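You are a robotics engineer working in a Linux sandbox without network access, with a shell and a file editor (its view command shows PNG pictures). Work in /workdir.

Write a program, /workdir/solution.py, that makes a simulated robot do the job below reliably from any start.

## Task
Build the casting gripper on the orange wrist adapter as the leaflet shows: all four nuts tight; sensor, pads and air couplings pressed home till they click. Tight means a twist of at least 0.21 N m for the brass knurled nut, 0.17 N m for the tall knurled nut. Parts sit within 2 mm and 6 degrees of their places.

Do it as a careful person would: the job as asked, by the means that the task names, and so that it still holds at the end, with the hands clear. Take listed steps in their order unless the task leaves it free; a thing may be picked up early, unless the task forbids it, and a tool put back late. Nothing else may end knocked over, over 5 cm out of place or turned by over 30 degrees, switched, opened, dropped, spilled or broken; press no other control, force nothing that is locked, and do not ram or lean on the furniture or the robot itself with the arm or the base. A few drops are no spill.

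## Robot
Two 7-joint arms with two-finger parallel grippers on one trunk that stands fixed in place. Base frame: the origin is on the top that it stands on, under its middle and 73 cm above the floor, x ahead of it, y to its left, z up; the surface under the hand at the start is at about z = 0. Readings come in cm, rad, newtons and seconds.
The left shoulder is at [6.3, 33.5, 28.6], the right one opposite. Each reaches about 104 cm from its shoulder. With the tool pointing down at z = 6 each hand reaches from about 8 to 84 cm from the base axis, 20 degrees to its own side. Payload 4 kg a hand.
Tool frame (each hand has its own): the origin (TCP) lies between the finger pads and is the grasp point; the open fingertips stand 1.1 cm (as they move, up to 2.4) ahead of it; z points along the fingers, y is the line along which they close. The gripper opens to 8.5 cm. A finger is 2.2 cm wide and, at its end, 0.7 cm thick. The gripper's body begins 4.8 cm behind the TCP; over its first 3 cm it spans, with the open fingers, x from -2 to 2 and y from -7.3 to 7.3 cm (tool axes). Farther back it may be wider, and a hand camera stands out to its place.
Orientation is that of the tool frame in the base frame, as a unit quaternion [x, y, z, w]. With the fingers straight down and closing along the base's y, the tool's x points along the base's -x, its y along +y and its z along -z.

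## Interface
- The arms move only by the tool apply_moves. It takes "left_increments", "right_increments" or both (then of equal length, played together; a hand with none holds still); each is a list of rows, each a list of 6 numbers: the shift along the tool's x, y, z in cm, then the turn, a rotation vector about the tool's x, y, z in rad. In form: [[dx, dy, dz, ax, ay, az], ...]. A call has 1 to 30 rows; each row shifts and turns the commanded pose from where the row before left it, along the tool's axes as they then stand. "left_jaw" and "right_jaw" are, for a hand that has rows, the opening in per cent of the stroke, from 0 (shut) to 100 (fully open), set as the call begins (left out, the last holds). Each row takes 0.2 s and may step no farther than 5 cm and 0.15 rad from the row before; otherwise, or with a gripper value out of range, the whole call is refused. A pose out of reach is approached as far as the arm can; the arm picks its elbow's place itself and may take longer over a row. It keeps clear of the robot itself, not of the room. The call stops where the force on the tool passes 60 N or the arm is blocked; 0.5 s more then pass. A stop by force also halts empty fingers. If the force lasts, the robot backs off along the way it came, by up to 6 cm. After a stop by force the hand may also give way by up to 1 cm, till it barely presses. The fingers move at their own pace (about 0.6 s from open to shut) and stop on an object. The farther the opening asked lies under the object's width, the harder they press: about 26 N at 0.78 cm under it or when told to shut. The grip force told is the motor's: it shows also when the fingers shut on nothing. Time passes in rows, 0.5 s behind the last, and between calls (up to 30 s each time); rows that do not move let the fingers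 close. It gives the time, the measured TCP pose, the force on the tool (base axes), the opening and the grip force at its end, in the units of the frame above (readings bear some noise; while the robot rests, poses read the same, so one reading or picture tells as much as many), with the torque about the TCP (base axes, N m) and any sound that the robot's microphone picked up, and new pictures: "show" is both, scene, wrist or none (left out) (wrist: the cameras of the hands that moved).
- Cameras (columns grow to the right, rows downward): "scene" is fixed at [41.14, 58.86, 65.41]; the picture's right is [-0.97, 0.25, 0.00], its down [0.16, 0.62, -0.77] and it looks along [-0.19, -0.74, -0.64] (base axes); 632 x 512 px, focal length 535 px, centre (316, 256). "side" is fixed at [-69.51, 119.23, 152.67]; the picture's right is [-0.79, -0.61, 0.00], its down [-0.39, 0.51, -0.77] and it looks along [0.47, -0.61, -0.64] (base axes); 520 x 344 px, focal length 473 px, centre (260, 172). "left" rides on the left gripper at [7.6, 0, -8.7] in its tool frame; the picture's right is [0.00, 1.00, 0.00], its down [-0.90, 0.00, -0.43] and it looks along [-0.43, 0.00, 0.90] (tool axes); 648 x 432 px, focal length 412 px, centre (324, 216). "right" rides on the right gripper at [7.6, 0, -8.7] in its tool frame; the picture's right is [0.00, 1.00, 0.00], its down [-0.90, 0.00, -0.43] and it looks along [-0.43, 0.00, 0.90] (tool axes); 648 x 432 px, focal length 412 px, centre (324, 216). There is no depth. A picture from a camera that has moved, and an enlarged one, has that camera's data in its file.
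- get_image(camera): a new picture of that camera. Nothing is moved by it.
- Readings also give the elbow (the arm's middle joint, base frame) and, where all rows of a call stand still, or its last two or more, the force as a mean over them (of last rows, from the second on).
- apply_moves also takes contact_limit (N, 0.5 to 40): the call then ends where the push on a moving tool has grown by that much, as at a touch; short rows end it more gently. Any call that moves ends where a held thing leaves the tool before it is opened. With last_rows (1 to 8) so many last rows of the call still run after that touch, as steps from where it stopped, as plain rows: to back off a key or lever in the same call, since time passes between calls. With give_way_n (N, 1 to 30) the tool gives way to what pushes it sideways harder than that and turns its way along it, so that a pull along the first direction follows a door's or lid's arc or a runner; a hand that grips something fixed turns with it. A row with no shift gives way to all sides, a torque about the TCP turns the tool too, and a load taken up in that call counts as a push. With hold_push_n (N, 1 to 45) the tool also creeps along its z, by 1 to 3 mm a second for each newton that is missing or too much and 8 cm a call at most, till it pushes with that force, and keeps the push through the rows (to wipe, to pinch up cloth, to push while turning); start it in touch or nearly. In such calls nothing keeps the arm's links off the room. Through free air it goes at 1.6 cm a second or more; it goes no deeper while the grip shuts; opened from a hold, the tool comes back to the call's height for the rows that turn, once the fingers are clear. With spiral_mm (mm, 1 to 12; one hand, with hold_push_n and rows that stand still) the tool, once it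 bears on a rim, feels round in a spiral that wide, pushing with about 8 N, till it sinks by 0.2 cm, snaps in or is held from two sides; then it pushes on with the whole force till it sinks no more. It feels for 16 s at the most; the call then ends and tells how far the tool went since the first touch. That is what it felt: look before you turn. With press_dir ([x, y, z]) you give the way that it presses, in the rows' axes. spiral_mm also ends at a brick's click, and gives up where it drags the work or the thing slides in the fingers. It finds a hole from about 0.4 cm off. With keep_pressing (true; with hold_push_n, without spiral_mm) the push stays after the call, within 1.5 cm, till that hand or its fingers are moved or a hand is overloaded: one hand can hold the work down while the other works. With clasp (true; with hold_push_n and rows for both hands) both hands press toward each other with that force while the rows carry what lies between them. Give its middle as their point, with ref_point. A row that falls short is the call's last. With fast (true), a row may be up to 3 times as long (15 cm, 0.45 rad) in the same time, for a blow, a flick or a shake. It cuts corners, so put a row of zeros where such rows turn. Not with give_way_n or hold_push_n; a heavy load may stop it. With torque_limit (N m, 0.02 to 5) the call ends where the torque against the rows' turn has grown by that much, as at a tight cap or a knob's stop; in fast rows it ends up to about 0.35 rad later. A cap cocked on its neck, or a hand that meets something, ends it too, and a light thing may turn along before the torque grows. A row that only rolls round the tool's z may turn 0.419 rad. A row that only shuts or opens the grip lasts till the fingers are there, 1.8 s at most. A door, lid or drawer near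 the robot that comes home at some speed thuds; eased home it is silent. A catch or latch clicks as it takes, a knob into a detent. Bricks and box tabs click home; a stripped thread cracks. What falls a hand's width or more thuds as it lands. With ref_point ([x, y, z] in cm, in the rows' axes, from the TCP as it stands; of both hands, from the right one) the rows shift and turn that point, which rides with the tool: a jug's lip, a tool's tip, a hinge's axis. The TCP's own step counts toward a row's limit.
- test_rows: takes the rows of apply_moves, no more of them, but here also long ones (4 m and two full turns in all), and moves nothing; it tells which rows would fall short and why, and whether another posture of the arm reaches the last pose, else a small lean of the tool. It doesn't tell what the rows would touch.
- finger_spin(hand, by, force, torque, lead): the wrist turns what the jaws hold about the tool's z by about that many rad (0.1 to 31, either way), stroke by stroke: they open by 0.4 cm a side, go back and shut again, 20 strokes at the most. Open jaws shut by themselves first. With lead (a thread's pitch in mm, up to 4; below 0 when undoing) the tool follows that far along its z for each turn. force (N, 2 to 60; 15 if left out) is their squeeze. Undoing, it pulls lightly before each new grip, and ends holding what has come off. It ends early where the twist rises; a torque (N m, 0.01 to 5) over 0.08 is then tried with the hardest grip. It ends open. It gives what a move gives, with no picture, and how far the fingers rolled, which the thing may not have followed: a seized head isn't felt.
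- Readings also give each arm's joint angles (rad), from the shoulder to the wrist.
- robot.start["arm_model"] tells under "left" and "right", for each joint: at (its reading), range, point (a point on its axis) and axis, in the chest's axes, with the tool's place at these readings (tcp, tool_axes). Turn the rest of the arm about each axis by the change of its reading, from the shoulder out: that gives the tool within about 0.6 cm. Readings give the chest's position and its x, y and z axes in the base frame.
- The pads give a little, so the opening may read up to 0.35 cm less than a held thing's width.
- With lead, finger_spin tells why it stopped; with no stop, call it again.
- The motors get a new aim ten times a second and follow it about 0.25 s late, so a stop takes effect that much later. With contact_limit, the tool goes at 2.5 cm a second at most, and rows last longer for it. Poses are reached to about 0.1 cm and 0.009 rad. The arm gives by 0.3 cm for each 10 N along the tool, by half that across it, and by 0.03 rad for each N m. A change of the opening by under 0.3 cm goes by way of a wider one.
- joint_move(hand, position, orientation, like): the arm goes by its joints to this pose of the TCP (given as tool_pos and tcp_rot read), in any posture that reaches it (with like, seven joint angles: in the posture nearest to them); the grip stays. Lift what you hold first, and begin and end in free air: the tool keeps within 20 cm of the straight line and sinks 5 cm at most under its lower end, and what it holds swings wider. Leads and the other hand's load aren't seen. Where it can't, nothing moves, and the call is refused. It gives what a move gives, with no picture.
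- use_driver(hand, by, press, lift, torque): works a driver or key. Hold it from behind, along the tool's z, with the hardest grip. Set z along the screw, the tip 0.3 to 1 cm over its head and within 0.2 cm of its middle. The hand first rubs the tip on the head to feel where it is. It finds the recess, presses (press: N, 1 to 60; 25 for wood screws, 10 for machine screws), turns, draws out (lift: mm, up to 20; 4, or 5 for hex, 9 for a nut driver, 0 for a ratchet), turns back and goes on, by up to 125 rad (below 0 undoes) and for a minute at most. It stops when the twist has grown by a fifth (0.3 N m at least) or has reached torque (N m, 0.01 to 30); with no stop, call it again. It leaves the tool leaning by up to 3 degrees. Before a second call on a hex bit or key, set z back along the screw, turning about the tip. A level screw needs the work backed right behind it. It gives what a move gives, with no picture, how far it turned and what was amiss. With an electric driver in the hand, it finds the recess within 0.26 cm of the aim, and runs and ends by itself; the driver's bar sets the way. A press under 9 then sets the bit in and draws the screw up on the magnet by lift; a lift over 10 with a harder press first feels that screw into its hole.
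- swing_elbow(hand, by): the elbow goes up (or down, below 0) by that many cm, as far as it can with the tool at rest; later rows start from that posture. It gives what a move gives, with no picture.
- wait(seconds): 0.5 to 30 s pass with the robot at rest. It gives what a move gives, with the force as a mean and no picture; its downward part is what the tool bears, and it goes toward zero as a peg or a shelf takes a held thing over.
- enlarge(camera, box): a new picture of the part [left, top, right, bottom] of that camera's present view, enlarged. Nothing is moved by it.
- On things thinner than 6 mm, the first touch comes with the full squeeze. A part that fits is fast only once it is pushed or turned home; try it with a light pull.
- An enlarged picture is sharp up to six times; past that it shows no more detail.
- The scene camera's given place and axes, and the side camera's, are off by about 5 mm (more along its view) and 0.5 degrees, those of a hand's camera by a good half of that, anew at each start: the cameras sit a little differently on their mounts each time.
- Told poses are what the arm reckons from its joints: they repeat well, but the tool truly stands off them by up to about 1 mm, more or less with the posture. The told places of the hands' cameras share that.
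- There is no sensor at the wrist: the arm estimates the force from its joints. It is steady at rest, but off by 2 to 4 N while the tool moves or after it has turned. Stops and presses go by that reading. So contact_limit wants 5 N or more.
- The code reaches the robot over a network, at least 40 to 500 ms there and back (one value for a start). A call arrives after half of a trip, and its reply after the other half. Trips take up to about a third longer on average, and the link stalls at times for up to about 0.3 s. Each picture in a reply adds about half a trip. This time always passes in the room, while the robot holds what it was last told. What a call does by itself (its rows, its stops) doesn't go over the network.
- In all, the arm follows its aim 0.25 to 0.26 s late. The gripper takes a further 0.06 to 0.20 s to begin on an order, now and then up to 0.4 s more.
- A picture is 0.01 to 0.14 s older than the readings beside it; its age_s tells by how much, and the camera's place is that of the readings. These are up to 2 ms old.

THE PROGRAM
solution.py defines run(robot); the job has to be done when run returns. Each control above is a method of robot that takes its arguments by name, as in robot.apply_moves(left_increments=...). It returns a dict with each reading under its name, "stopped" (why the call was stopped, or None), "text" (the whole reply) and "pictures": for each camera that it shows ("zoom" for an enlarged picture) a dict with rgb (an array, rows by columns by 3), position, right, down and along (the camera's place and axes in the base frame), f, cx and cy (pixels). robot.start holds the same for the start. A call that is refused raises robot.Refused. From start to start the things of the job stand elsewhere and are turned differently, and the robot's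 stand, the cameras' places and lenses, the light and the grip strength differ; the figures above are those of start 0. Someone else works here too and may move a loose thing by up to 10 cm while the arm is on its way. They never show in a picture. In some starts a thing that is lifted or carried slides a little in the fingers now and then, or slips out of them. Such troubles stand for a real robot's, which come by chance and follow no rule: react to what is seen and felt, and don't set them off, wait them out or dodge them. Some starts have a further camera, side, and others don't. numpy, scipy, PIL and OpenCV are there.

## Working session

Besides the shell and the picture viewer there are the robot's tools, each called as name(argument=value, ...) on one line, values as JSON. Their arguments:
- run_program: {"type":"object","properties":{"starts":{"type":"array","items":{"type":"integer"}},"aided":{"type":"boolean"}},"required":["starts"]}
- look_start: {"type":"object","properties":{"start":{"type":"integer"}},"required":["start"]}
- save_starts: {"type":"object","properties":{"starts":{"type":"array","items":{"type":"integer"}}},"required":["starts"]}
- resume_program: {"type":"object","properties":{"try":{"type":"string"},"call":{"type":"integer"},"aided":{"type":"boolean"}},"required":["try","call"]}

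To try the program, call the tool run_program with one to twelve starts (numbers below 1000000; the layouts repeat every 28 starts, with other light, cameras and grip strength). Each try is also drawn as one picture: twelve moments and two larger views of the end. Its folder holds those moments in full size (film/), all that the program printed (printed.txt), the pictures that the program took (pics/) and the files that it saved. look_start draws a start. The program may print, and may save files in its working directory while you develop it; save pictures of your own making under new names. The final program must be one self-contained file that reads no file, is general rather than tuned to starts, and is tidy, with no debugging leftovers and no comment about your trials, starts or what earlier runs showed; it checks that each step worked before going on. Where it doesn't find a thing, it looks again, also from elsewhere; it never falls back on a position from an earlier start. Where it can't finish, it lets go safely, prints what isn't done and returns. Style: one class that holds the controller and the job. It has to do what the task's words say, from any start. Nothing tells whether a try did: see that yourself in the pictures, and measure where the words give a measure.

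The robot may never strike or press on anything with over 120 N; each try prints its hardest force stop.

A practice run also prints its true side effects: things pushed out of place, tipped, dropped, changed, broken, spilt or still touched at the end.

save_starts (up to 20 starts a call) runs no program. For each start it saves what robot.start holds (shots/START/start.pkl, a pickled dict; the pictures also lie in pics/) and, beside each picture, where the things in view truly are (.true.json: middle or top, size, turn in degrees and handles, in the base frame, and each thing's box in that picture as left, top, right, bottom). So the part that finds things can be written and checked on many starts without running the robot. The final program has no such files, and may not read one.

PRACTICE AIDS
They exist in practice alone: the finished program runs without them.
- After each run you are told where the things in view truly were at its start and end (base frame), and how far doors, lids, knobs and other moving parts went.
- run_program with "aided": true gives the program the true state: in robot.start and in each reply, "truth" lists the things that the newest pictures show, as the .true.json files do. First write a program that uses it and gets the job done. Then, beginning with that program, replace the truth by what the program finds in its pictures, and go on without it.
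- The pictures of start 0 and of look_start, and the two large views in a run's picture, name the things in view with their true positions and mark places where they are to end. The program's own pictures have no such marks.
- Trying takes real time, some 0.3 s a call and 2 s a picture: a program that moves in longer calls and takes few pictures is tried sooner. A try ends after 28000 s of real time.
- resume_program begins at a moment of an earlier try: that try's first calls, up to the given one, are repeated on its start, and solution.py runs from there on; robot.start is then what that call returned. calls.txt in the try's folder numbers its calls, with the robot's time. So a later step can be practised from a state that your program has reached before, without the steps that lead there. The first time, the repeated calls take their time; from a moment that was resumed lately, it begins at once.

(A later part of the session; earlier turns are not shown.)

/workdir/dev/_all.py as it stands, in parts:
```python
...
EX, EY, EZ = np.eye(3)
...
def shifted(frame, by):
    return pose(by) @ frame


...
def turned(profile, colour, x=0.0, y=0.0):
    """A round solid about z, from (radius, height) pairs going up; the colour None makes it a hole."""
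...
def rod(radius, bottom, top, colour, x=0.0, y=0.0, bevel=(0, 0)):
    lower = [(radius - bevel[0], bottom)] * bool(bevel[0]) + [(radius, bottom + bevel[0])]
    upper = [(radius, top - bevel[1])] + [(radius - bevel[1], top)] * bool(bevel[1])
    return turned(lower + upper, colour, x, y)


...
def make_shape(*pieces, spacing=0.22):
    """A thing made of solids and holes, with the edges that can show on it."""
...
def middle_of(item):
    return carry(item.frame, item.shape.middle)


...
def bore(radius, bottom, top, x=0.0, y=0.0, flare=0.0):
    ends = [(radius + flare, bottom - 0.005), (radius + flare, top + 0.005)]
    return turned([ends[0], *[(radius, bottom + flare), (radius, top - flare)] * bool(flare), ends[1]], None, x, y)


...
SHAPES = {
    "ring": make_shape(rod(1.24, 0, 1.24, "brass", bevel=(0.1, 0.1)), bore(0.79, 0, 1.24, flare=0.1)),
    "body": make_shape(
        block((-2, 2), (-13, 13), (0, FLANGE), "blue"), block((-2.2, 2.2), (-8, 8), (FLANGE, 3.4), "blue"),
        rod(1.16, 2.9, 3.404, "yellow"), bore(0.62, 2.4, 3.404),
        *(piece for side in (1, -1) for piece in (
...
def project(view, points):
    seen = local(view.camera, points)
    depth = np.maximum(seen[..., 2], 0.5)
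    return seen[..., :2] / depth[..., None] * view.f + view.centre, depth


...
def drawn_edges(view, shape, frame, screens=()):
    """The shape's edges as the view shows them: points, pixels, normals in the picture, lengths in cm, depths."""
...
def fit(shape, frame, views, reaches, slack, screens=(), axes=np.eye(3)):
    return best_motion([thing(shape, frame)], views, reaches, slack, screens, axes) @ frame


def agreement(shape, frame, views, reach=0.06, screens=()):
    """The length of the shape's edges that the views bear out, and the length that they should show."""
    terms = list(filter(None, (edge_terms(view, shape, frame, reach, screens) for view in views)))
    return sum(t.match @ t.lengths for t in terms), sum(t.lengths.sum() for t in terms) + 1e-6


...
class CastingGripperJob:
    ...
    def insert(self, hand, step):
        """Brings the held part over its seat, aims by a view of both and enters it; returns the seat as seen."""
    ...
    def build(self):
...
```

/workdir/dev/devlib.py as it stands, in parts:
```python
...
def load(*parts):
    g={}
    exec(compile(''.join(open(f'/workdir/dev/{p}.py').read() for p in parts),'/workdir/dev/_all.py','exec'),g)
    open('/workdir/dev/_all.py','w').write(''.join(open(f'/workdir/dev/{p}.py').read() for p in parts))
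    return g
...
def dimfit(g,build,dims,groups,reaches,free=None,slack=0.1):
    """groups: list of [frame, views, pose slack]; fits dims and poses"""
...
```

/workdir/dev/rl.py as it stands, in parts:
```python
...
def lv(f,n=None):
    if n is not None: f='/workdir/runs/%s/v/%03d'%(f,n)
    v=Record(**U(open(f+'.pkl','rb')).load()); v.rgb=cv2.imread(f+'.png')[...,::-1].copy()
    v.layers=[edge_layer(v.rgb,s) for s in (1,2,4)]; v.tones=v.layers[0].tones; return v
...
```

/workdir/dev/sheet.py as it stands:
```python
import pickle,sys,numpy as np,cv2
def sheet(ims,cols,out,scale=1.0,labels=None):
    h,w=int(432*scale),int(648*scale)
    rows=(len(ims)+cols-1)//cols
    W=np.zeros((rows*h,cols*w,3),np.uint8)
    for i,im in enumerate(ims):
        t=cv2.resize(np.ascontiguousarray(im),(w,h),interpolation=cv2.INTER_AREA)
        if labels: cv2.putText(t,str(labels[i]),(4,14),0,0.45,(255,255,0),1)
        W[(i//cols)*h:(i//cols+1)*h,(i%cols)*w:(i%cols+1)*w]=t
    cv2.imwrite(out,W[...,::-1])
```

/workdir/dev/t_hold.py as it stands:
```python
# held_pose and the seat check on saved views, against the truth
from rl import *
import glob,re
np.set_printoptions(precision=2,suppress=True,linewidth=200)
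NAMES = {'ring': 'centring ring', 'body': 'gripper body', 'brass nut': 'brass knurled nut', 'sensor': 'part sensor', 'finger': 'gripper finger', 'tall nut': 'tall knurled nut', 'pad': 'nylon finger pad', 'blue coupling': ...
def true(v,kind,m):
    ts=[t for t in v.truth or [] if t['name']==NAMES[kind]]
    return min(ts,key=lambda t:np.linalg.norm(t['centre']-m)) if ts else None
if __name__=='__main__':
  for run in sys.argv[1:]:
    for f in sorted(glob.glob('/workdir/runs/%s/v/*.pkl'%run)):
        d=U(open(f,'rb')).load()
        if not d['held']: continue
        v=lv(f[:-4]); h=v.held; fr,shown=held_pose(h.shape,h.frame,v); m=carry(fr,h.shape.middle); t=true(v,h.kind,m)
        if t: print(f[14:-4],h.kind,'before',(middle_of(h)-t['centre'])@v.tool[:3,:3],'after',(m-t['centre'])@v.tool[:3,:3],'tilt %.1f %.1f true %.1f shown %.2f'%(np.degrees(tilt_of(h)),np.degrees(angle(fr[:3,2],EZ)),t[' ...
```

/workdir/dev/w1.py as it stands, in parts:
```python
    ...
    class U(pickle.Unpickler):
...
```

```bash
cd /workdir/dev; time python3 t_hold.py '014_*' '013_*' 2>&1 | cut -c1-170
```

```text
014_start28/v/037 finger before [ 0.16  0.13 -0.1 ] after [-0.33  0.11  0.37] tilt 7.7 13.2 true 8.0 shown 0.54
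014_start28/v/039 ring before [ 0.18  0.1  -0.36] after [ 0.18  0.13 -0.35] tilt 0.1 0.9 true 3.0 shown 0.64
014_start28/v/040 ring before [ 0.09  0.07 -0.28] after [ 0.04  0.09 -0.28] tilt 0.4 1.2 true 3.0 shown 0.69
014_start28/v/041 ring before [-0.11  0.07 -0.37] after [ 0.04  0.07 -0.4 ] tilt 0.1 12.9 true 12.0 shown 0.57
014_start28/v/043 ring before [ 0.06  0.04 -0.05] after [ 0.06  0.07 -0.29] tilt 0.3 2.6 true 0.0 shown 0.68
014_start28/v/044 ring before [ 0.03 -0.01 -0.15] after [-0.12  0.01 -0.05] tilt 0.4 8.4 true 9.0 shown 0.76
014_start28/v/045 ring before [-0.03  0.09 -0.16] after [-0.04  0.09 -0.16] tilt 0.4 0.2 true 1.0 shown 0.77
014_start28/v/046 ring before [-0.06  0.07 -0.12] after [-0.06  0.08 -0.12] tilt 0.3 0.3 true 1.0 shown 0.76
014_start28/v/047 ring before [-0.04  0.08 -0.02] after [-0.05  0.08 -0.01] tilt 0.3 5.3 true 5.0 shown 0.79
014_start28/v/049 ring before [ 0.03  0.04 -0.01] after [-0.11  0.07 -0.02] tilt 0.4 0.2 true 0.0 shown 0.76
014_start28/v/050 ring before [-0.24  0.08 -0.05] after [-0.24  0.09  0.13] tilt 0.3 14.9 true 16.0 shown 0.77
014_start28/v/051 ring before [-0.21  0.04  0.09] after [-0.21  0.04  0.09] tilt 0.3 0.7 true 1.0 shown 0.79
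014_start28/v/086 ring before [0.01 0.01 0.03] after [-0.22  0.04  0.08] tilt 0.4 0.9 true 1.0 shown 0.81
014_start28/v/120 ring before [-0.07  0.05  0.03] after [-0.17  0.09  0.02] tilt 0.1 0.8 true 1.0 shown 0.79
014_start28/v/121 ring before [-0.15  0.03  0.  ] after [ 0.1   0.04 -0.33] tilt 0.2 18.1 true 16.0 shown 0.56
014_start39/v/038 ring before [-0.04  0.05  0.07] after [-0.05  0.04  0.07] tilt 0.2 0.3 true 0.0 shown 0.77
014_start39/v/041 body before [ 0.09 -0.05  0.  ] after [ 0.1  -0.05  0.  ] tilt 0.3 1.2 true 0.0 shown 0.83
014_start39/v/042 body before [ 0.01 -0.04 -0.1 ] after [ 0.07 -0.01 -0.07] tilt 0.1 1.7 true 1.0 shown 0.80
014_start39/v/045 brass nut before [ 0.03 -0.1  -0.06] after [ 0.03 -0.1  -0.06] tilt 0.2 1.4 true 1.0 shown 0.82
014_start39/v/057 brass nut before [ 0.07 -0.01 -0.02] after [ 0.07 -0.01 -0.02] tilt 0.1 1.4 true 0.0 shown 0.82
014_start39/v/061 sensor before [-0.09  0.01 -0.  ] after [-0.1   0.01 -0.  ] tilt 0.5 0.7 true 1.0 shown 0.69
014_start39/v/063 sensor before [0.02 0.02 0.02] after [0.03 0.01 0.02] tilt 0.1 0.5 true 1.0 shown 0.70
014_start39/v/067 finger before [-0.04 -0.06 -0.03] after [-0.01 -0.05 -0.03] tilt 0.4 1.2 true 1.0 shown 0.51
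014_start39/v/071 finger before [0.01 0.07 0.01] after [0.   0.06 0.01] tilt 0.3 0.2 true 4.0 shown 0.47
014_start39/v/074 tall nut before [-0.03 -0.08  0.03] after [-0.07 -0.1   0.03] tilt 0.1 0.2 true 0.0 shown 0.54
014_start39/v/077 tall nut before [ 0.08 -0.12  0.03] after [ 0.08 -0.12  0.04] tilt 0.1 0.2 true 3.0 shown 0.44
014_start39/v/080 pad before [-0.01 -0.09  0.04] after [-0.01 -0.09  0.04] tilt 0.2 0.2 true 0.0 shown 0.71
014_start39/v/083 pad before [-0.01 -0.03  0.07] after [-0.01 -0.03  0.07] tilt 0.4 0.5 true 0.0 shown 0.68
014_start39/v/086 blue coupling before [-0.06  0.1   0.04] after [-0.06  0.11  0.04] tilt 0.0 1.0 true 0.0 shown 0.55
014_start39/v/089 red coupling before [0.07 0.01 0.03] after [0.08 0.   0.03] tilt 0.5 0.9 true 0.0 shown 0.55
014_start49/v/034 ring before [-0.06  0.05 -0.01] after [-0.08  0.1  -0.02] tilt 0.1 0.7 true 1.0 shown 0.76
014_start49/v/037 body before [0.09 0.03 0.  ] after [ 0.02  0.07 -0.01] tilt 0.1 0.8 true 0.0 shown 0.71
014_start49/v/040 brass nut before [-0.05  0.02  0.03] after [-0.09  0.04  0.03] tilt 0.5 0.7 true 1.0 shown 0.79
014_start49/v/042 brass nut before [ 0.05  0.02 -0.09] after [ 0.04  0.03 -0.04] tilt 0.3 6.9 true 5.0 shown 0.80
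014_start49/v/051 brass nut before [ 0.03 -0.01 -0.14] after [ 0.04  0.   -0.14] tilt 90.0 90.3 true 90.0 shown 0.59
014_start49/v/053 brass nut before [-0.04 -0.07  0.02] after [-0.06 -0.05  0.01] tilt 7.4 8.4 true 8.0 shown 0.87
014_start49/v/055 brass nut before [0.   0.05 0.  ] after [-0.01  0.06  0.01] tilt 0.1 1.3 true 1.0 shown 0.74
014_start49/v/059 sensor before [-0.02  0.02  0.05] after [-0.03  0.03  0.05] tilt 0.3 0.3 true 0.0 shown 0.69
014_start49/v/063 finger before [ 0.06 -0.06 -0.  ] after [ 0.05 -0.04 -0.  ] tilt 0.3 0.6 true 0.0 shown 0.65
014_start49/v/066 finger before [ 0.    0.04 -0.04] after [ 0.01  0.06 -0.04] tilt 0.1 1.2 true 0.0 shown 0.55
014_start49/v/077 tall nut before [ 0.12  0.01 -0.02] after [ 0.12  0.01 -0.01] tilt 0.1 0.5 true 0.0 shown 0.45
014_start49/v/080 tall nut before [ 0.04 -0.02 -0.04] after [ 0.04 -0.03 -0.03] tilt 0.1 0.3 true 1.0 shown 0.44
014_start49/v/083 pad before [ 0.05  0.05 -0.14] after [ 0.1   0.07 -0.13] tilt 0.1 0.7 true 0.0 shown 0.62
014_start49/v/086 pad before [ 0.03 -0.02  0.05] after [-0.   -0.    0.05] tilt 0.2 0.2 true 0.0 shown 0.65
014_start49/v/089 blue coupling before [-0.07  0.04  0.  ] after [-0.07  0.06  0.  ] tilt 0.1 0.2 true 0.0 shown 0.41
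014_start49/v/092 red coupling before [-0.06  0.02 -0.01] after [-0.07  0.04 -0.01] tilt 0.3 0.5 true 1.0 shown 0.51
014_start54/v/029 sensor before [-0.08  0.06  0.15] after [-0.09  0.04  0.15] tilt 0.1 0.2 true 0.0 shown 0.75
014_start54/v/031 finger before [-0.05  0.11  0.05] after [-0.09  0.11  0.05] tilt 0.3 1.4 true 0.0 shown 0.65
014_start54/v/033 ring before [-0.09 -0.03 -0.04] after [-0.1  -0.04 -0.04] tilt 0.2 0.8 true 0.0 shown 0.72
014_start54/v/036 body before [-0.03 -0.05  0.01] after [-0.08 -0.07  0.  ] tilt 0.4 1.0 true 0.0 shown 0.72
014_start54/v/039 brass nut before [-0.12 -0.12  0.02] after [-0.1  -0.13  0.02] tilt 0.3 0.9 true 0.0 shown 0.76
014_start54/v/043 brass nut before [-0.02 -0.03 -0.02] after [-0.02 -0.04 -0.01] tilt 0.2 1.3 true 0.0 shown 0.70
014_start54/v/046 sensor before [-0.04 -0.08  0.03] after [-0.03 -0.08  0.03] tilt 0.2 0.3 true 0.0 shown 0.64
014_start54/v/049 finger before [-0.06 -0.05 -0.02] after [-0.1  -0.06 -0.02] tilt 0.4 0.3 true 1.0 shown 0.71
014_start54/v/054 finger before [-0.01 -0.09 -0.02] after [-0.03 -0.11 -0.02] tilt 0.2 0.5 true 0.0 shown 0.61
014_start54/v/057 tall nut before [-0.02 -0.08 -0.35] after [-0.03 -0.09  0.05] tilt 0.2 2.8 true 0.0 shown 0.56
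014_start54/v/060 tall nut before [-0.01 -0.05  0.03] after [-0.43 -0.08  0.52] tilt 0.4 1.7 true 1.0 shown 0.75
014_start54/v/061 tall nut before [-0.39 -0.14  0.47] after [-0.39 -0.15  0.47] tilt 0.3 0.2 true 1.0 shown 0.74
014_start54/v/070 tall nut before [ 0.07 -0.02 -0.01] after [ 0.05 -0.06 -0.01] tilt 0.2 0.6 true 1.0 shown 0.67
014_start54/v/072 tall nut before [0.07 0.02 0.06] after [0.03 0.02 0.06] tilt 0.2 0.9 true 0.0 shown 0.46
014_start54/v/076 pad before [-0.03 -0.02  0.02] after [-0.05 -0.04  0.02] tilt 0.1 0.1 true 0.0 shown 0.79
014_start54/v/079 pad before [-0.   -0.1  -0.01] after [-0.02 -0.12 -0.01] tilt 0.2 0.3 true 0.0 shown 0.74
014_start54/v/082 blue coupling before [0.03 0.02 0.08] after [0.03 0.04 0.08] tilt 0.0 0.3 true 0.0 shown 0.50
014_start54/v/085 red coupling before [ 0.06 -0.06  0.01] after [ 0.08 -0.08  0.02] tilt 0.3 0.1 true 0.0 shown 0.51
013_start11/v/029 ring before [-0.13  0.06  0.03] after [-0.14  0.02  0.02] tilt 0.3 0.5 true 0.0 shown 0.81
013_start11/v/032 body before [ 0.04  0.   -0.08] after [ 0.02 -0.03 -0.07] tilt 0.3 1.3 true 1.0 shown 0.83
013_start11/v/033 body before [-0.78 -0.06 -2.78] after [ 0.04 -0.02 -0.01] tilt 0.4 14.1 true 13.0 shown 0.79
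013_start11/v/034 body before [ 0.24  0.02 -1.25] after [ 0.16  0.01 -0.12] tilt 0.5 2.8 true 2.0 shown 0.74
013_start11/v/035 body before [ 0.08 -0.01 -0.02] after [ 0.08 -0.01 -0.01] tilt 0.4 0.4 true 2.0 shown 0.81
013_start12/v/036 blue coupling before [ 0.12 -0.1  -0.01] after [-0.02 -0.1  -0.27] tilt 0.1 14.0 true 0.0 shown 0.46
013_start12/v/038 ring before [0.08 0.09 0.08] after [-0.03  0.05  0.07] tilt 0.5 0.5 true 1.0 shown 0.75
013_start12/v/041 body before [-0.2   0.06 -1.2 ] after [0.24 0.05 0.16] tilt 0.3 14.7 true 12.0 shown 0.43
013_start12/v/043 body before [-0.03 -0.01 -0.04] after [-0.05 -0.07 -0.04] tilt 0.2 0.5 true 0.0 shown 0.75
013_start12/v/046 brass nut before [0.04 0.08 0.  ] after [0.01 0.06 0.  ] tilt 0.1 1.6 true 1.0 shown 0.79
013_start12/v/049 brass nut before [ 0.12  0.09 -0.03] after [ 0.12  0.08 -0.14] tilt 0.1 3.4 true 0.0 shown 0.59
013_start12/v/052 sensor before [-0.21  0.1   0.35] after [-0.21  0.07  0.22] tilt 0.1 3.7 true 3.0 shown 0.73
013_start12/v/055 finger before [ 0.16  0.06 -0.03] after [ 0.07  0.02 -0.04] tilt 0.2 0.3 true 0.0 shown 0.55
013_start12/v/067 finger before [-0.05 -0.14 -0.03] after [-0.04 -0.18 -0.03] tilt 0.2 0.3 true 0.0 shown 0.68
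013_start12/v/069 finger before [ 0.02  0.08 -0.06] after [-0.02  0.04 -0.07] tilt 0.3 0.2 true 0.0 shown 0.70
013_start21/v/030 ring before [-0.06 -0.08  0.03] after [-0.07 -0.06  0.04] tilt 0.3 0.4 true 0.0 shown 0.71
013_start21/v/033 body before [-0.05  0.07 -0.03] after [-0.04  0.08 -0.05] tilt 0.2 1.1 true 0.0 shown 0.68
013_start21/v/036 brass nut before [0.11 0.02 0.04] after [0.09 0.05 0.05] tilt 0.4 0.6 true 0.0 shown 0.75
013_start21/v/038 brass nut before [0.02 0.   0.04] after [0.01 0.02 0.04] tilt 0.2 1.0 true 1.0 shown 0.71
013_start21/v/041 brass nut before [0.05 0.12 0.09] after [0.01 0.16 0.08] tilt 0.3 0.8 true 2.0 shown 0.83
013_start21/v/043 brass nut before [-0.06 -0.02 -0.12] after [-0.06  0.    0.01] tilt 0.3 6.2 true 4.0 shown 0.81
013_start21/v/046 sensor before [-0.03  0.04 -0.05] after [-0.05  0.06 -0.05] tilt 0.3 0.5 true 0.0 shown 0.68
013_start21/v/049 finger before [ 0.07  0.06 -0.03] after [ 0.04  0.1  -0.03] tilt 0.4 0.9 true 0.0 shown 0.65
013_start21/v/050 finger before [-0.04  0.09  0.09] after [-0.09  0.09  0.08] tilt 0.3 1.2 true 1.0 shown 0.57
013_start21/v/051 finger before [-0.07  0.06  0.21] after [-0.1   0.08  0.2 ] tilt 0.4 1.0 true 2.0 shown 0.56
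013_start21/v/054 finger before [-0.04 -0.03 -0.02] after [-0.06  0.01 -0.02] tilt 0.1 0.5 true 0.0 shown 0.68
013_start21/v/055 finger before [-0.04  0.03  2.47] after [0.53 0.02 3.46] tilt 0.2 20.1 true 1.0 shown 0.42
013_start21/v/056 finger before [ 0.15 -0.    3.18] after [ 0.15 -0.    3.18] tilt 0.3 0.2 true 1.0 shown 0.31
013_start21/v/057 finger before [0.12 0.07 3.19] after [0.12 0.07 3.19] tilt 0.2 0.2 true 1.0 shown 0.29
013_start21/v/058 finger before [0.13 0.02 2.9 ] after [0.13 0.02 3.3 ] tilt 0.3 1.5 true 2.0 shown 0.28
013_start21/v/059 finger before [0.39 0.02 3.06] after [0.38 0.02 3.06] tilt 0.3 0.4 true 1.0 shown 0.25
013_start21/v/061 finger before [-0.04 -0.    0.02] after [-0.08  0.04  0.02] tilt 0.4 0.7 true 1.0 shown 0.64
013_start21/v/062 finger before [0.68 0.04 1.64] after [1.39 0.04 2.74] tilt 0.5 32.5 true 21.0 shown 0.33
013_start21/v/063 finger before [0.69 0.07 2.02] after [0.7  0.07 2.02] tilt 0.6 0.6 true 7.0 shown 0.21
013_start21/v/064 finger before [-0.03 -0.11 -2.56] after [ 0.6  -0.09 -0.79] tilt 0.2 14.3 true 7.0 shown 0.36
013_start21/v/065 finger before [ 0.07 -0.13 -1.92] after [-0.04 -0.13 -0.2 ] tilt 0.3 15.6 true 12.0 shown 0.45
013_start21/v/143 finger before [-0.07  0.09 -0.01] after [-0.07  0.11 -0.01] tilt 0.2 0.7 true 0.0 shown 0.58
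013_start21/v/144 finger before [0.6  0.04 0.77] after [0.32 0.04 1.12] tilt 0.3 43.3 true 25.0 shown 0.44
013_start21/v/145 finger before [0.58 0.13 0.85] after [0.58 0.13 0.85] tilt 0.1 0.7 true 26.0 shown 0.19
013_start21/v/146 finger before [0.38 0.1  1.09] after [0.37 0.1  1.09] tilt 0.2 0.1 true 26.0 shown 0.21
013_start21/v/147 finger before [0.47 0.08 1.14] after [0.46 0.07 1.14] tilt 0.3 0.2 true 21.0 shown 0.31
013_start21/v/148 finger before [0.5  0.09 1.14] after [0.51 0.08 1.15] tilt 0.1 1.0 true 22.0 shown 0.22
013_start21/v/156 finger before [-0.1  -0.    0.02] after [-0.1   0.03  0.02] tilt 0.2 0.5 true 0.0 shown 0.61
013_start21/v/157 finger before [ 0.07  0.06 -0.18] after [0.08 0.06 0.14] tilt 0.3 18.8 true 16.0 shown 0.51
013_start21/v/158 finger before [0.01 0.05 0.03] after [-0.03  0.05  0.03] tilt 0.3 0.6 true 0.0 shown 0.65
013_start21/v/161 tall nut before [0.09 0.05 0.02] after [0.04 0.08 0.02] tilt 0.3 0.2 true 1.0 shown 0.54
013_start26/v/031 finger before [ 0.05  0.15 -0.05] after [ 0.07  0.15 -0.05] tilt 0.3 0.6 true 0.0 shown 0.66
013_start26/v/033 sensor before [-0.12 -0.08  0.05] after [-0.11 -0.1   0.05] tilt 0.2 0.3 true 0.0 shown 0.71
013_start26/v/035 ring before [-0.01  0.08 -0.03] after [-0.03  0.08 -0.03] tilt 0.3 0.1 true 0.0 shown 0.77
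013_start26/v/038 body before [ 0.02  0.14 -0.02] after [ 0.    0.14 -0.02] tilt 0.1 0.7 true 0.0 shown 0.70
013_start26/v/041 brass nut before [-0.02  0.12  0.02] after [0.01 0.14 0.03] tilt 0.1 2.0 true 1.0 shown 0.83
013_start26/v/044 brass nut before [ 0.07  0.12 -0.01] after [ 0.04  0.13 -0.  ] tilt 0.0 1.6 true 2.0 shown 0.80
013_start26/v/047 sensor before [-0.05  0.13  0.06] after [-0.07  0.1   0.06] tilt 0.2 0.2 true 0.0 shown 0.66
013_start26/v/050 finger before [ 0.03  0.11 -0.1 ] after [ 0.04  0.08 -0.09] tilt 0.3 0.9 true 1.0 shown 0.65
013_start26/v/053 finger before [ 0.    0.09 -0.  ] after [-0.05  0.07 -0.01] tilt 0.1 0.3 true 0.0 shown 0.48
013_start26/v/054 finger before [ 0.89  0.1  -0.14] after [-0.08  0.1   0.9 ] tilt 0.4 41.4 true 31.0 shown 0.46
013_start26/v/055 finger before [0.71 0.08 0.16] after [-0.22  0.07  0.3 ] tilt 0.2 31.4 true 32.0 shown 0.35
013_start26/v/056 finger before [-0.78  0.17 -2.58] after [-1.01  0.16 -0.89] tilt 0.3 15.9 true 3.0 shown 0.37
013_start26/v/057 finger before [-0.36  0.06 -1.54] after [ 0.01  0.06 -0.73] tilt 0.2 32.7 true 19.0 shown 0.44
013_start26/v/058 finger before [-0.08  0.07 -1.15] after [-0.09  0.06 -1.15] tilt 0.3 0.6 true 13.0 shown 0.38
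013_start26/v/130 finger before [-0.05  0.09 -0.03] after [-0.02  0.09 -0.02] tilt 0.3 0.3 true 0.0 shown 0.53
013_start26/v/213 finger before [ 0.07 -0.14  0.06] after [ 0.06 -0.17  0.06] tilt 7.1 6.8 true 7.0 shown 0.53
013_start26/v/215 finger before [-0.01  0.08  0.03] after [-0.02  0.1   0.03] tilt 0.3 0.6 true 0.0 shown 0.69
013_start26/v/216 finger before [0.11 0.14 0.54] after [0.15 0.15 0.66] tilt 0.3 11.7 true 2.0 shown 0.47
013_start26/v/217 finger before [0.08 0.11 0.76] after [0.09 0.12 0.76] tilt 0.5 0.2 true 10.0 shown 0.49
013_start26/v/218 finger before [0.05 0.08 0.75] after [0.05 0.07 0.75] tilt 0.2 0.2 true 9.0 shown 0.48
013_start26/v/219 finger before [-0.53  0.11 -0.57] after [-0.    0.1   0.11] tilt 0.1 0.8 true 1.0 shown 0.57
013_start26/v/220 finger before [-0.49  0.08 -0.25] after [-0.35  0.07 -0.05] tilt 0.2 6.6 true 15.0 shown 0.48
013_start26/v/232 finger before [ 0.06  0.05 -0.15] after [ 0.05  0.05 -0.11] tilt 0.0 2.4 true 3.0 shown 0.69
real	0m30.817s
user	0m25.870s
sys	0m0.501s
```

```bash
cd /workdir/dev; cat devlib.py | head -70; cat > /tmp/a.py <<'E'
import sys; sys.path.insert(0,'/workdir/dev')
from t_hold import *
ims=[]
for run,n in (('014_start54',60),('014_start39',77),('014_start49',77)):
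    v=lv(run,n); h=v.held
    p=project(v,middle_of(h))[0].astype(int); r=80
    a=v.rgb[p[1]-r-20:p[1]+r-20,p[0]-r:p[0]+r].astype(np.float32); a=np.clip((a/255)**.45*255,0,255).astype(np.uint8)
    a=cv2.resize(a,None,fx=3,fy=3,interpolation=cv2.INTER_CUBIC); b=a.copy()
    d=drawn_edges(v,h.shape,h.frame)
    for q in d.pixels: cv2.circle(b,tuple(((q-[p[0]-r,p[1]-r-20]+.5)*3).astype(int).tolist()),1,(255,0,0),-1)
    ims.append(np.vstack([a,b]))
cv2.imwrite('/workdir/pics/tall2.png',np.hstack(ims)[...,::-1])
E
python3 /tmp/a.py
```

```text
import pickle,sys,json,glob,time
import numpy as np, cv2
np.set_printoptions(precision=3,suppress=True,linewidth=160)
def load(*parts):
    g={}
    exec(compile(''.join(open(f'/workdir/dev/{p}.py').read() for p in parts),'/workdir/dev/_all.py','exec'),g)
    open('/workdir/dev/_all.py','w').write(''.join(open(f'/workdir/dev/{p}.py').read() for p in parts))
    return g
from sheet import sheet
def overlay(g,view,items,scale=1,img=None):
    im=cv2.resize(view.rgb,None,fx=scale,fy=scale,interpolation=cv2.INTER_CUBIC) if img is None else img
    im=np.ascontiguousarray(im)
    for shape,frame in items:
        d=g['drawn_edges'](view,shape,frame)
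        for p in d.pixels: cv2.circle(im,tuple(((p+.5)*scale-.5).round().astype(int).tolist()),0 if scale<2 else 1,(0,255,0),-1)
    return im
def dimfit(g,build,dims,groups,reaches,free=None,slack=0.1):
    """groups: list of [frame, views, pose slack]; fits dims and poses"""
    from scipy.spatial import cKDTree
    names=[k for k in dims if free is None or k in free]; d0=dict(dims)
    for reach in reaches:
        S=build(**dims); Sp=[build(**{**dims,k:dims[k]+1e-4}) for k in names]
        n=len(names); N=np.zeros((n+6*len(groups),)*2); b=np.zeros(len(N))
        N[:n,:n]=np.eye(n)/slack**2; b[:n]=[(d0[k]-dims[k])/slack**2 for k in names]
        for gi,(F,views,sl) in enumerate(groups):
            o=n+6*gi; N[o:o+6,o:o+6]+=np.diag(1/np.square(sl))
            for v in views:
                t=g['edge_terms'](v,S,F,reach)
                if not t: continue
                J=np.zeros((len(t.miss),len(N))); eye=g['local'](F,v.camera[:3,3])
                for i,s in enumerate(Sp):
                    P=g['carry'](F,np.vstack([s.points,g['outline_edges'](s,eye)[0]]))
                    dd,ix=cKDTree(P).query(t.points); J[:,i]=np.where(dd<1e-3,np.sum((P[ix]-t.points)*t.across,axis=1)/1e-4,0)
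                J[:,o:o+6]=np.hstack([t.across,np.cross(t.points-F[:3,3],t.across)])
                N+=J.T@(J*t.weight[:,None]); b+=J.T@(t.miss*t.weight)
        x=np.linalg.solve(N,b)
        for i,k in enumerate(names): dims[k]+=x[i]
        for gi,gr in enumerate(groups): gr[0]=g['moved'](gr[0],x[n+6*gi:n+6*gi+6],gr[0][:3,3])
    return dims
```

View /workdir/pics/tall2.png

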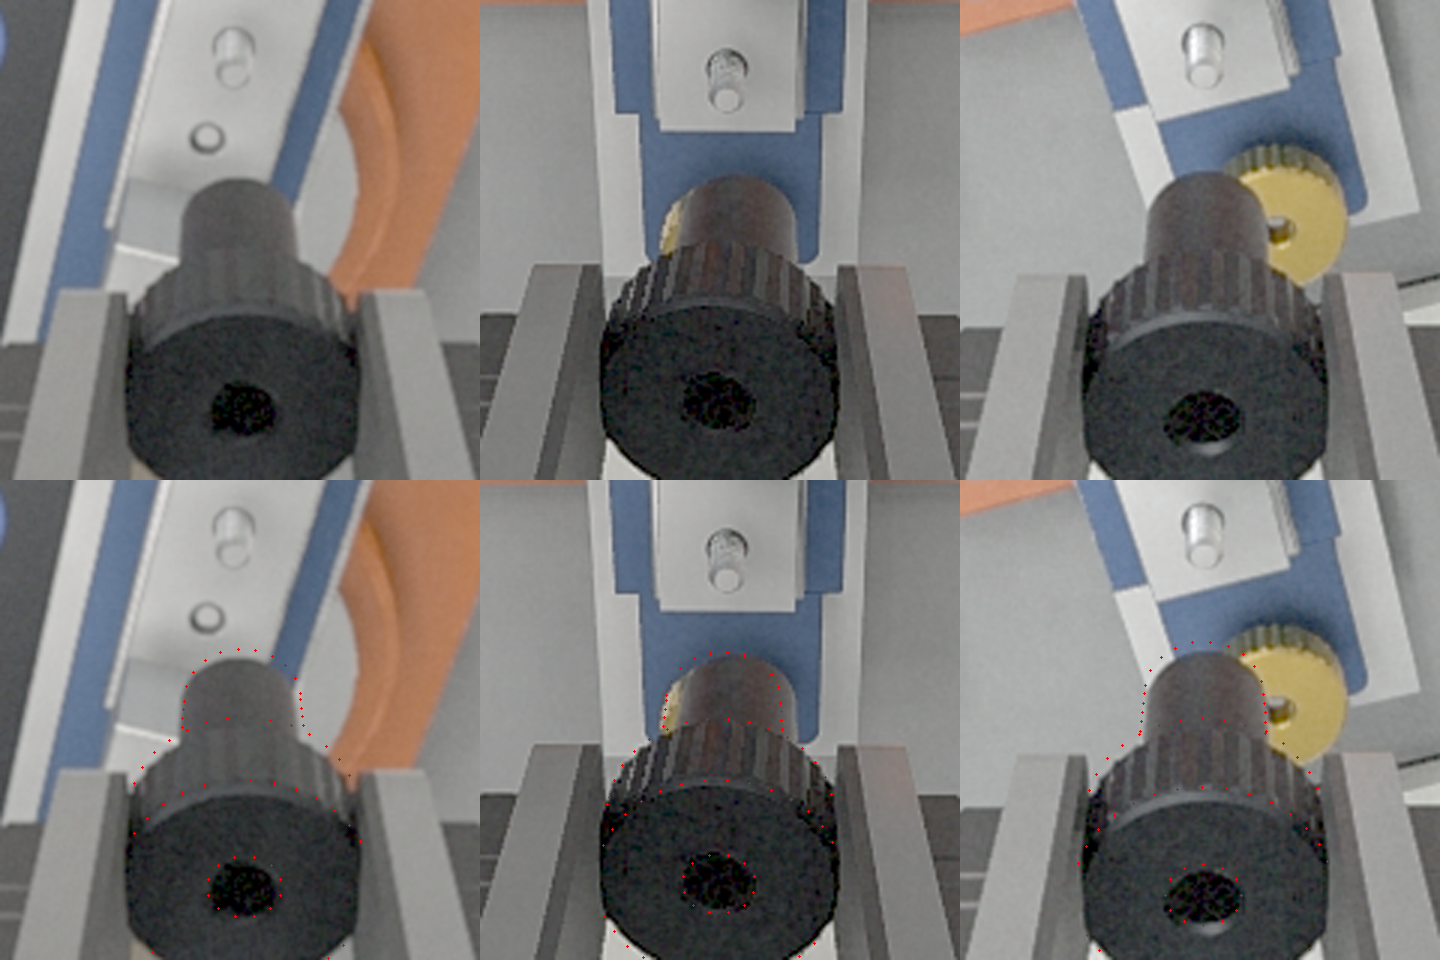

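```bash
cd /workdir/dev; cat > /tmp/a.py <<'E'
import sys; sys.path.insert(0,'/workdir/dev')
from t_hold import *
from collections import defaultdict
G=defaultdict(list)
for f in sorted(glob.glob('/workdir/runs/01[34]_*/v/*.pkl')):
    d=U(open(f,'rb')).load()
    if not d['held'] or d['held'].kind in('body','finger'): continue
    h=d['held']; t=[t for t in d['truth'] or [] if t['name']==NAMES[h.kind]]
    if not t: continue
    t=min(t,key=lambda t:np.linalg.norm(t['centre']-middle_of(h)))
    if np.linalg.norm(t['centre']-middle_of(h))<.2 and t['tilt']<4 and len(G[h.kind])<10:
        v=lv(f[:-4]); G[h.kind].append([shifted(h.frame,(t['centre'][2]-middle_of(h)[2])*EZ*.5),[v],(.1,.1,.003,.01,.01,.01)])
def rep(kind,build,dims):
    gr=G[kind]; S0=SHAPES[kind]
    s0=[np.divide(*agreement(S0,fit(S0,F,v,(.2,.12,.08,.06),(.1,.1,.003,.02,.02,.02)),v,.12)) for F,v,_ in gr]
    d=dimfit(g,build,dict(dims),gr,(.15,.12,.1,.08,.06,.06,.05,.05)); S=build(**d)
    print(kind,len(gr),{k:round(x,3) for k,x in d.items()}); print(' old',np.round(s0,2),'\n new',np.round([np.divide(*agreement(S,F,v,.12)) for F,v,_ in gr],2))
rep('tall nut',lambda r,R,h,H,b,bv,bz:make_shape(rod(r,0,h,'black'),rod(R,h,H-bz,'black'),turned([(R-.03,H-bz),(R-bv,H)],'black'),bore(b,0,H)),dict(r=.72,R=1.2,h=2.6,H=3.8,b=.36,bv=.14,bz=.1))
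rep('tall nut',lambda r,R,h,H,b,bv:make_shape(rod(r,0,h,'black'),rod(R,h,H,'black',bevel=(0,bv)),bore(b,0,H)),dict(r=.72,R=1.2,h=2.6,H=3.8,b=.36,bv=.1))
rep('brass nut',lambda r,R,h,H,b,bv:make_shape(rod(r,0,h,'brass'),rod(R,h,H,'brass',bevel=(0,bv)),bore(b,0,H)),dict(r=.7,R=1.37,h=.77,H=2,b=.37,bv=.1))
for c in('blue','red'):
  rep(c+' coupling',lambda r1,h1,r2,h2,r3,h3,r4,H,b,hb:make_shape(rod(r1,0,h1,'metal',bevel=(.12,0)),rod(r2,h1,h2,'metal'),rod(r3,h2,h3,c),rod(r4,h3,H,c),bore(b,hb,H)),dict(r1=.6,h1=1,r2=.85,h2=1.8,r3=.9,h3=3,r4=.7,H=3.4,b=.42,hb=2.8))
rep('pad',lambda R,h1,h2,r,H:make_shape(rod(R,0,h1,'seam'),turned([(R,h1),(R,h2),(r,H)],'white'),bore(.44,0,1)),dict(R=1.1,h1=1,h2=1.6,r=.7,H=2.1))
rep('sensor',lambda r,h,R,H,bv:make_shape(rod(r,0,h,'metal',bevel=(.1,0)),rod(R,h,H,'yellow',bevel=(0,bv))),dict(r=.6,h=1,R=.75,H=2.8,bv=.15))
E
python3 /tmp/a.py
```

```text
tall nut 8 {'r': np.float64(0.711), 'R': np.float64(1.209), 'h': np.float64(2.51), 'H': np.float64(3.738), 'b': np.float64(0.377), 'bv': np.float64(0.015), 'bz': np.float64(0.02)}
 old [0.56 0.54 0.43 0.44 0.44 0.4  0.67 0.52] 
 new [0.84 0.72 0.6  0.79 0.75 0.76 0.79 0.86]
tall nut 8 {'r': np.float64(0.709), 'R': np.float64(1.202), 'h': np.float64(2.486), 'H': np.float64(3.73), 'b': np.float64(0.378), 'bv': np.float64(0.005)}
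 old [0.65 0.53 0.45 0.62 0.54 0.55 0.69 0.6 ] 
 new [0.87 0.73 0.59 0.78 0.75 0.74 0.85 0.86]
brass nut 10 {'r': np.float64(0.71), 'R': np.float64(1.361), 'h': np.float64(0.75), 'H': np.float64(1.98), 'b': np.float64(0.386), 'bv': np.float64(0.006)}
 old [0.74 0.41 0.67 0.68 0.86 0.72 0.74 0.78 0.79 0.81] 
 new [0.81 0.56 0.83 0.82 0.84 0.82 0.87 0.81 0.89 0.83]
blue coupling 4 {'r1': np.float64(0.622), 'h1': np.float64(1.035), 'r2': np.float64(0.858), 'h2': np.float64(1.87), 'r3': np.float64(0.864), 'h3': np.float64(3.019), 'r4': np.float64(0.7), 'H': np.float64(3.31), 'b': np.float64(0.399), 'hb': np.float64(2.797)}
 old [0.28 0.54 0.42 0.48] 
 new [0.33 0.72 0.74 0.73]
red coupling 3 {'r1': np.float64(0.625), 'h1': np.float64(1.005), 'r2': np.float64(0.839), 'h2': np.float64(1.881), 'r3': np.float64(0.863), 'h3': np.float64(3.032), 'r4': np.float64(0.706), 'H': np.float64(3.319), 'b': np.float64(0.396), 'hb': np.float64(2.794)}
 old [0.53 0.51 0.51] 
 new [0.74 0.72 0.68]
pad 6 {'R': np.float64(1.106), 'h1': np.float64(0.968), 'h2': np.float64(1.575), 'r': np.float64(0.701), 'H': np.float64(2.091)}
 old [0.72 0.69 0.68 0.65 0.8  0.74] 
 new [0.73 0.7  0.68 0.66 0.81 0.77]
sensor 8 {'r': np.float64(0.592), 'h': np.float64(1.056), 'R': np.float64(0.73), 'H': np.float64(2.795), 'bv': np.float64(0.154)}
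 old [0.67 0.72 0.66 0.69 0.69 0.69 0.69 0.63] 
 new [0.79 0.83 0.79 0.79 0.83 0.82 0.75 0.82]
```

```bash
cd /workdir/runs; for r in 014_start39 014_start49 014_start54; do echo == $r; awk '/> advance/{step=$NF} /> enter/{t0=$2; printf "%s:", step} / off /{s=$0; sub(/.* off /,"",s); gsub(/ +/," ",s); printf " %s", s} /< feel_for_seat/{printf " FEEL=%s", $5} /HEARD/{printf " (%s)", $4} /< enter/{printf " -> %s %.0fs\n", $5, $2-t0}' $r/log.txt | cut -c1-260; done
```

```text
== 014_start39
step0:ring: [-0.04 -0.01 1.04] [-0. -0.04 0.05] -> True 5s
step1:body: [ 0.02 -0.02 2.5 ] [0.01 0.04 2.11] [-0.01 -0.02 2.02] FEEL=True [ 0.01 -0.07 1.68] [ 0.01 -0.09 0.72] FEEL=False -> False 39s
step1:body: [ 0.01 -0.08 2.48] [ 0. -0.01 0.78] [-0.02 -0.02 0.67] FEEL=True [0.02 0.04 0.35] [ 0.02 -0.03 0.12] -> True 14s
nut: [0.02 0.09 1.76] [-0.04 0.01 0.67] -> True 7s
nut: [0.01 0.03 1.78] [-0.04 0.01 0.64] -> True 6s
 [-0.18 -0.27 0.72] [-0.18 -0.27 0. ]step4:sensor: [-0.01 0.02 1.37] (snap) [-0.02 0.02 0.04] -> True 6s
 (pop)step5:finger: [-0.05 -0.06 2.65] [ 0.01 -0.02 0.04] -> True 9s
step6:finger: [ 0.04 -0.01 2.63] [ 0.05 -0.04 0.17] -> True 8s
nut: [0.04 0.04 1.79] [-0.04 -0.02 0.76] -> True 6s
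nut: [0. 0.03 1.8 ] [0.04 0.05 1.33] [ 0.01 -0.02 0.68] -> True 7s
step9:pad: [ 0.03 -0.01 1.25] [0.02 0.02 0.66] -> True 7s
 (snap)step10:pad: [-0. -0.02 1.29] [ 0.02 -0.01 0.84] [0.04 0.03 0.81] FEEL=True [ 0.04 -0.14 0.47] [ 0.03 -0.14 0.03] -> True 15s
 (snap)coupling: [-0.01 0.03 1.39] [0.03 0.02 0.63] -> True 5s
 (snap)coupling: [ 0.07 -0.01 1.47] [ 0.01 -0.01 0.67] -> True 7s
 (snap)
== 014_start49
step0:ring: [ 0.01 -0.01 0.94] [ 0.04 0.02 -0.01] -> True 7s
step1:body: [-0.01 -0.04 2.46] [-0.03 -0.05 0.07] -> True 9s
 [-0.11 -0. 1.01] [-0.14 0.02 0.03]nut: [-0.02 -0. 1.77] [-0.05 -0.02 1.51] [-0.05 -0.02 1.51] FEEL=True [0. 0.09 1.17] [0.03 0.04 0.7 ] -> True 10s
 (thud) [-0.05 -0.13 0.57] [-0.03 -0.12 0.05] [ 0.01 -0.12 0.78] [ 0.03 -0.15 -0.1 ]nut: [-0.03 0.04 1.84] [0. 0.01 0.65] -> True 8s
step4:sensor: [-0.02 -0.02 1.36] (snap) [-0.01 0. 0.03] -> True 6s
step5:finger: [-0.01 -0.04 2.6 ] [ 0.01 -0.11 0.06] -> True 6s
step6:finger: [0.04 0.01 2.62] [-0.01 0.03 0.09] -> True 7s
 (thud)nut: [-0.01 -0.04 1.81] [0.03 0.06 0.76] -> True 7s
nut: [-0.11 -0.01 1.81] [0.02 0.01 0.72] -> True 8s
step9:pad: [0.03 0.01 1.32] [-0.02 -0.01 0.92] [-0.01 -0.02 0.16] -> True 7s
 (snap)step10:pad: [-0.02 -0.09 1.36] [-0. -0. 0.77] [ 0. -0. 0.15] -> True 8s
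 (snap)coupling: [ 0.01 -0. 1.35] [-0. -0. 0.83] [-0.01 -0. 0.71] FEEL=True [-0.02 -0.01 0.45] (snap) [-0.02 -0.03 0.19] -> True 33s
coupling: [-0.03 0.03 1.42] [-0.02 0. 0.64] -> True 6s
 (snap)
== 014_start54
 [ 0.05 -0.11 0.74] [-0.02 -0.1 0.02] [-0. -0.07 0.78] [-0.06 -0.12 -0.01]step0:ring: [0.01 0.03 0.99] [0.03 0.08 0.57] [0.02 0.07 0.47] FEEL=True [-0.07 -0.07 0.16] [-0.05 -0.04 0.11] -> True 25s
step1:body: [-0.04 -0.02 2.44] [-0.06 -0.02 0.01] -> True 6s
nut: [ 0.03 -0.02 1.79] [0.05 0.01 0.65] -> True 6s
nut: [-0.01 -0.02 1.73] [ 0.03 -0.01 0.65] -> True 5s
step4:sensor: [-0.06 -0. 1.4 ] [-0.01 0.02 0.15] -> True 6s
 (snap)step5:finger: [-0.07 -0.01 2.62] [-0.07 0.01 2.07] [ 0.01 -0.04 0.02] -> True 8s
step6:finger: [-0.02 0.02 2.6 ] [-0.06 0.09 0.77] [-0. 0.09 0.04] -> True 9s
nut: [0.02 0.05 1.75] [0.03 0.09 0.72] -> True 6s
nut: [-0.06 -0.03 1.79] [-0.09 0.03 0.87] -> True 6s
 (thud) [0.09 0.11 0.62] [0.14 0.1 0.04]nut: [ 0.01 -0.04 1.78] [-0.02 0.03 0.76] -> True 6s
step9:pad: [-0.03 -0.05 1.32] [-0.02 -0.07 0.12] -> True 6s
 (snap)step10:pad: [-0.02 0. 1.27] [0.03 0.02 0.78] [0.01 0.05 0.03] -> True 7s
 (snap)coupling: [-0.05 0.09 1.34] [-0.03 0.06 0.75] [-0.04 0.07 0.5 ] -> True 9s
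 (snap)coupling: [-0.01 0.01 1.41] [-0.01 0. 0.65] -> True 5s
 (snap)
```

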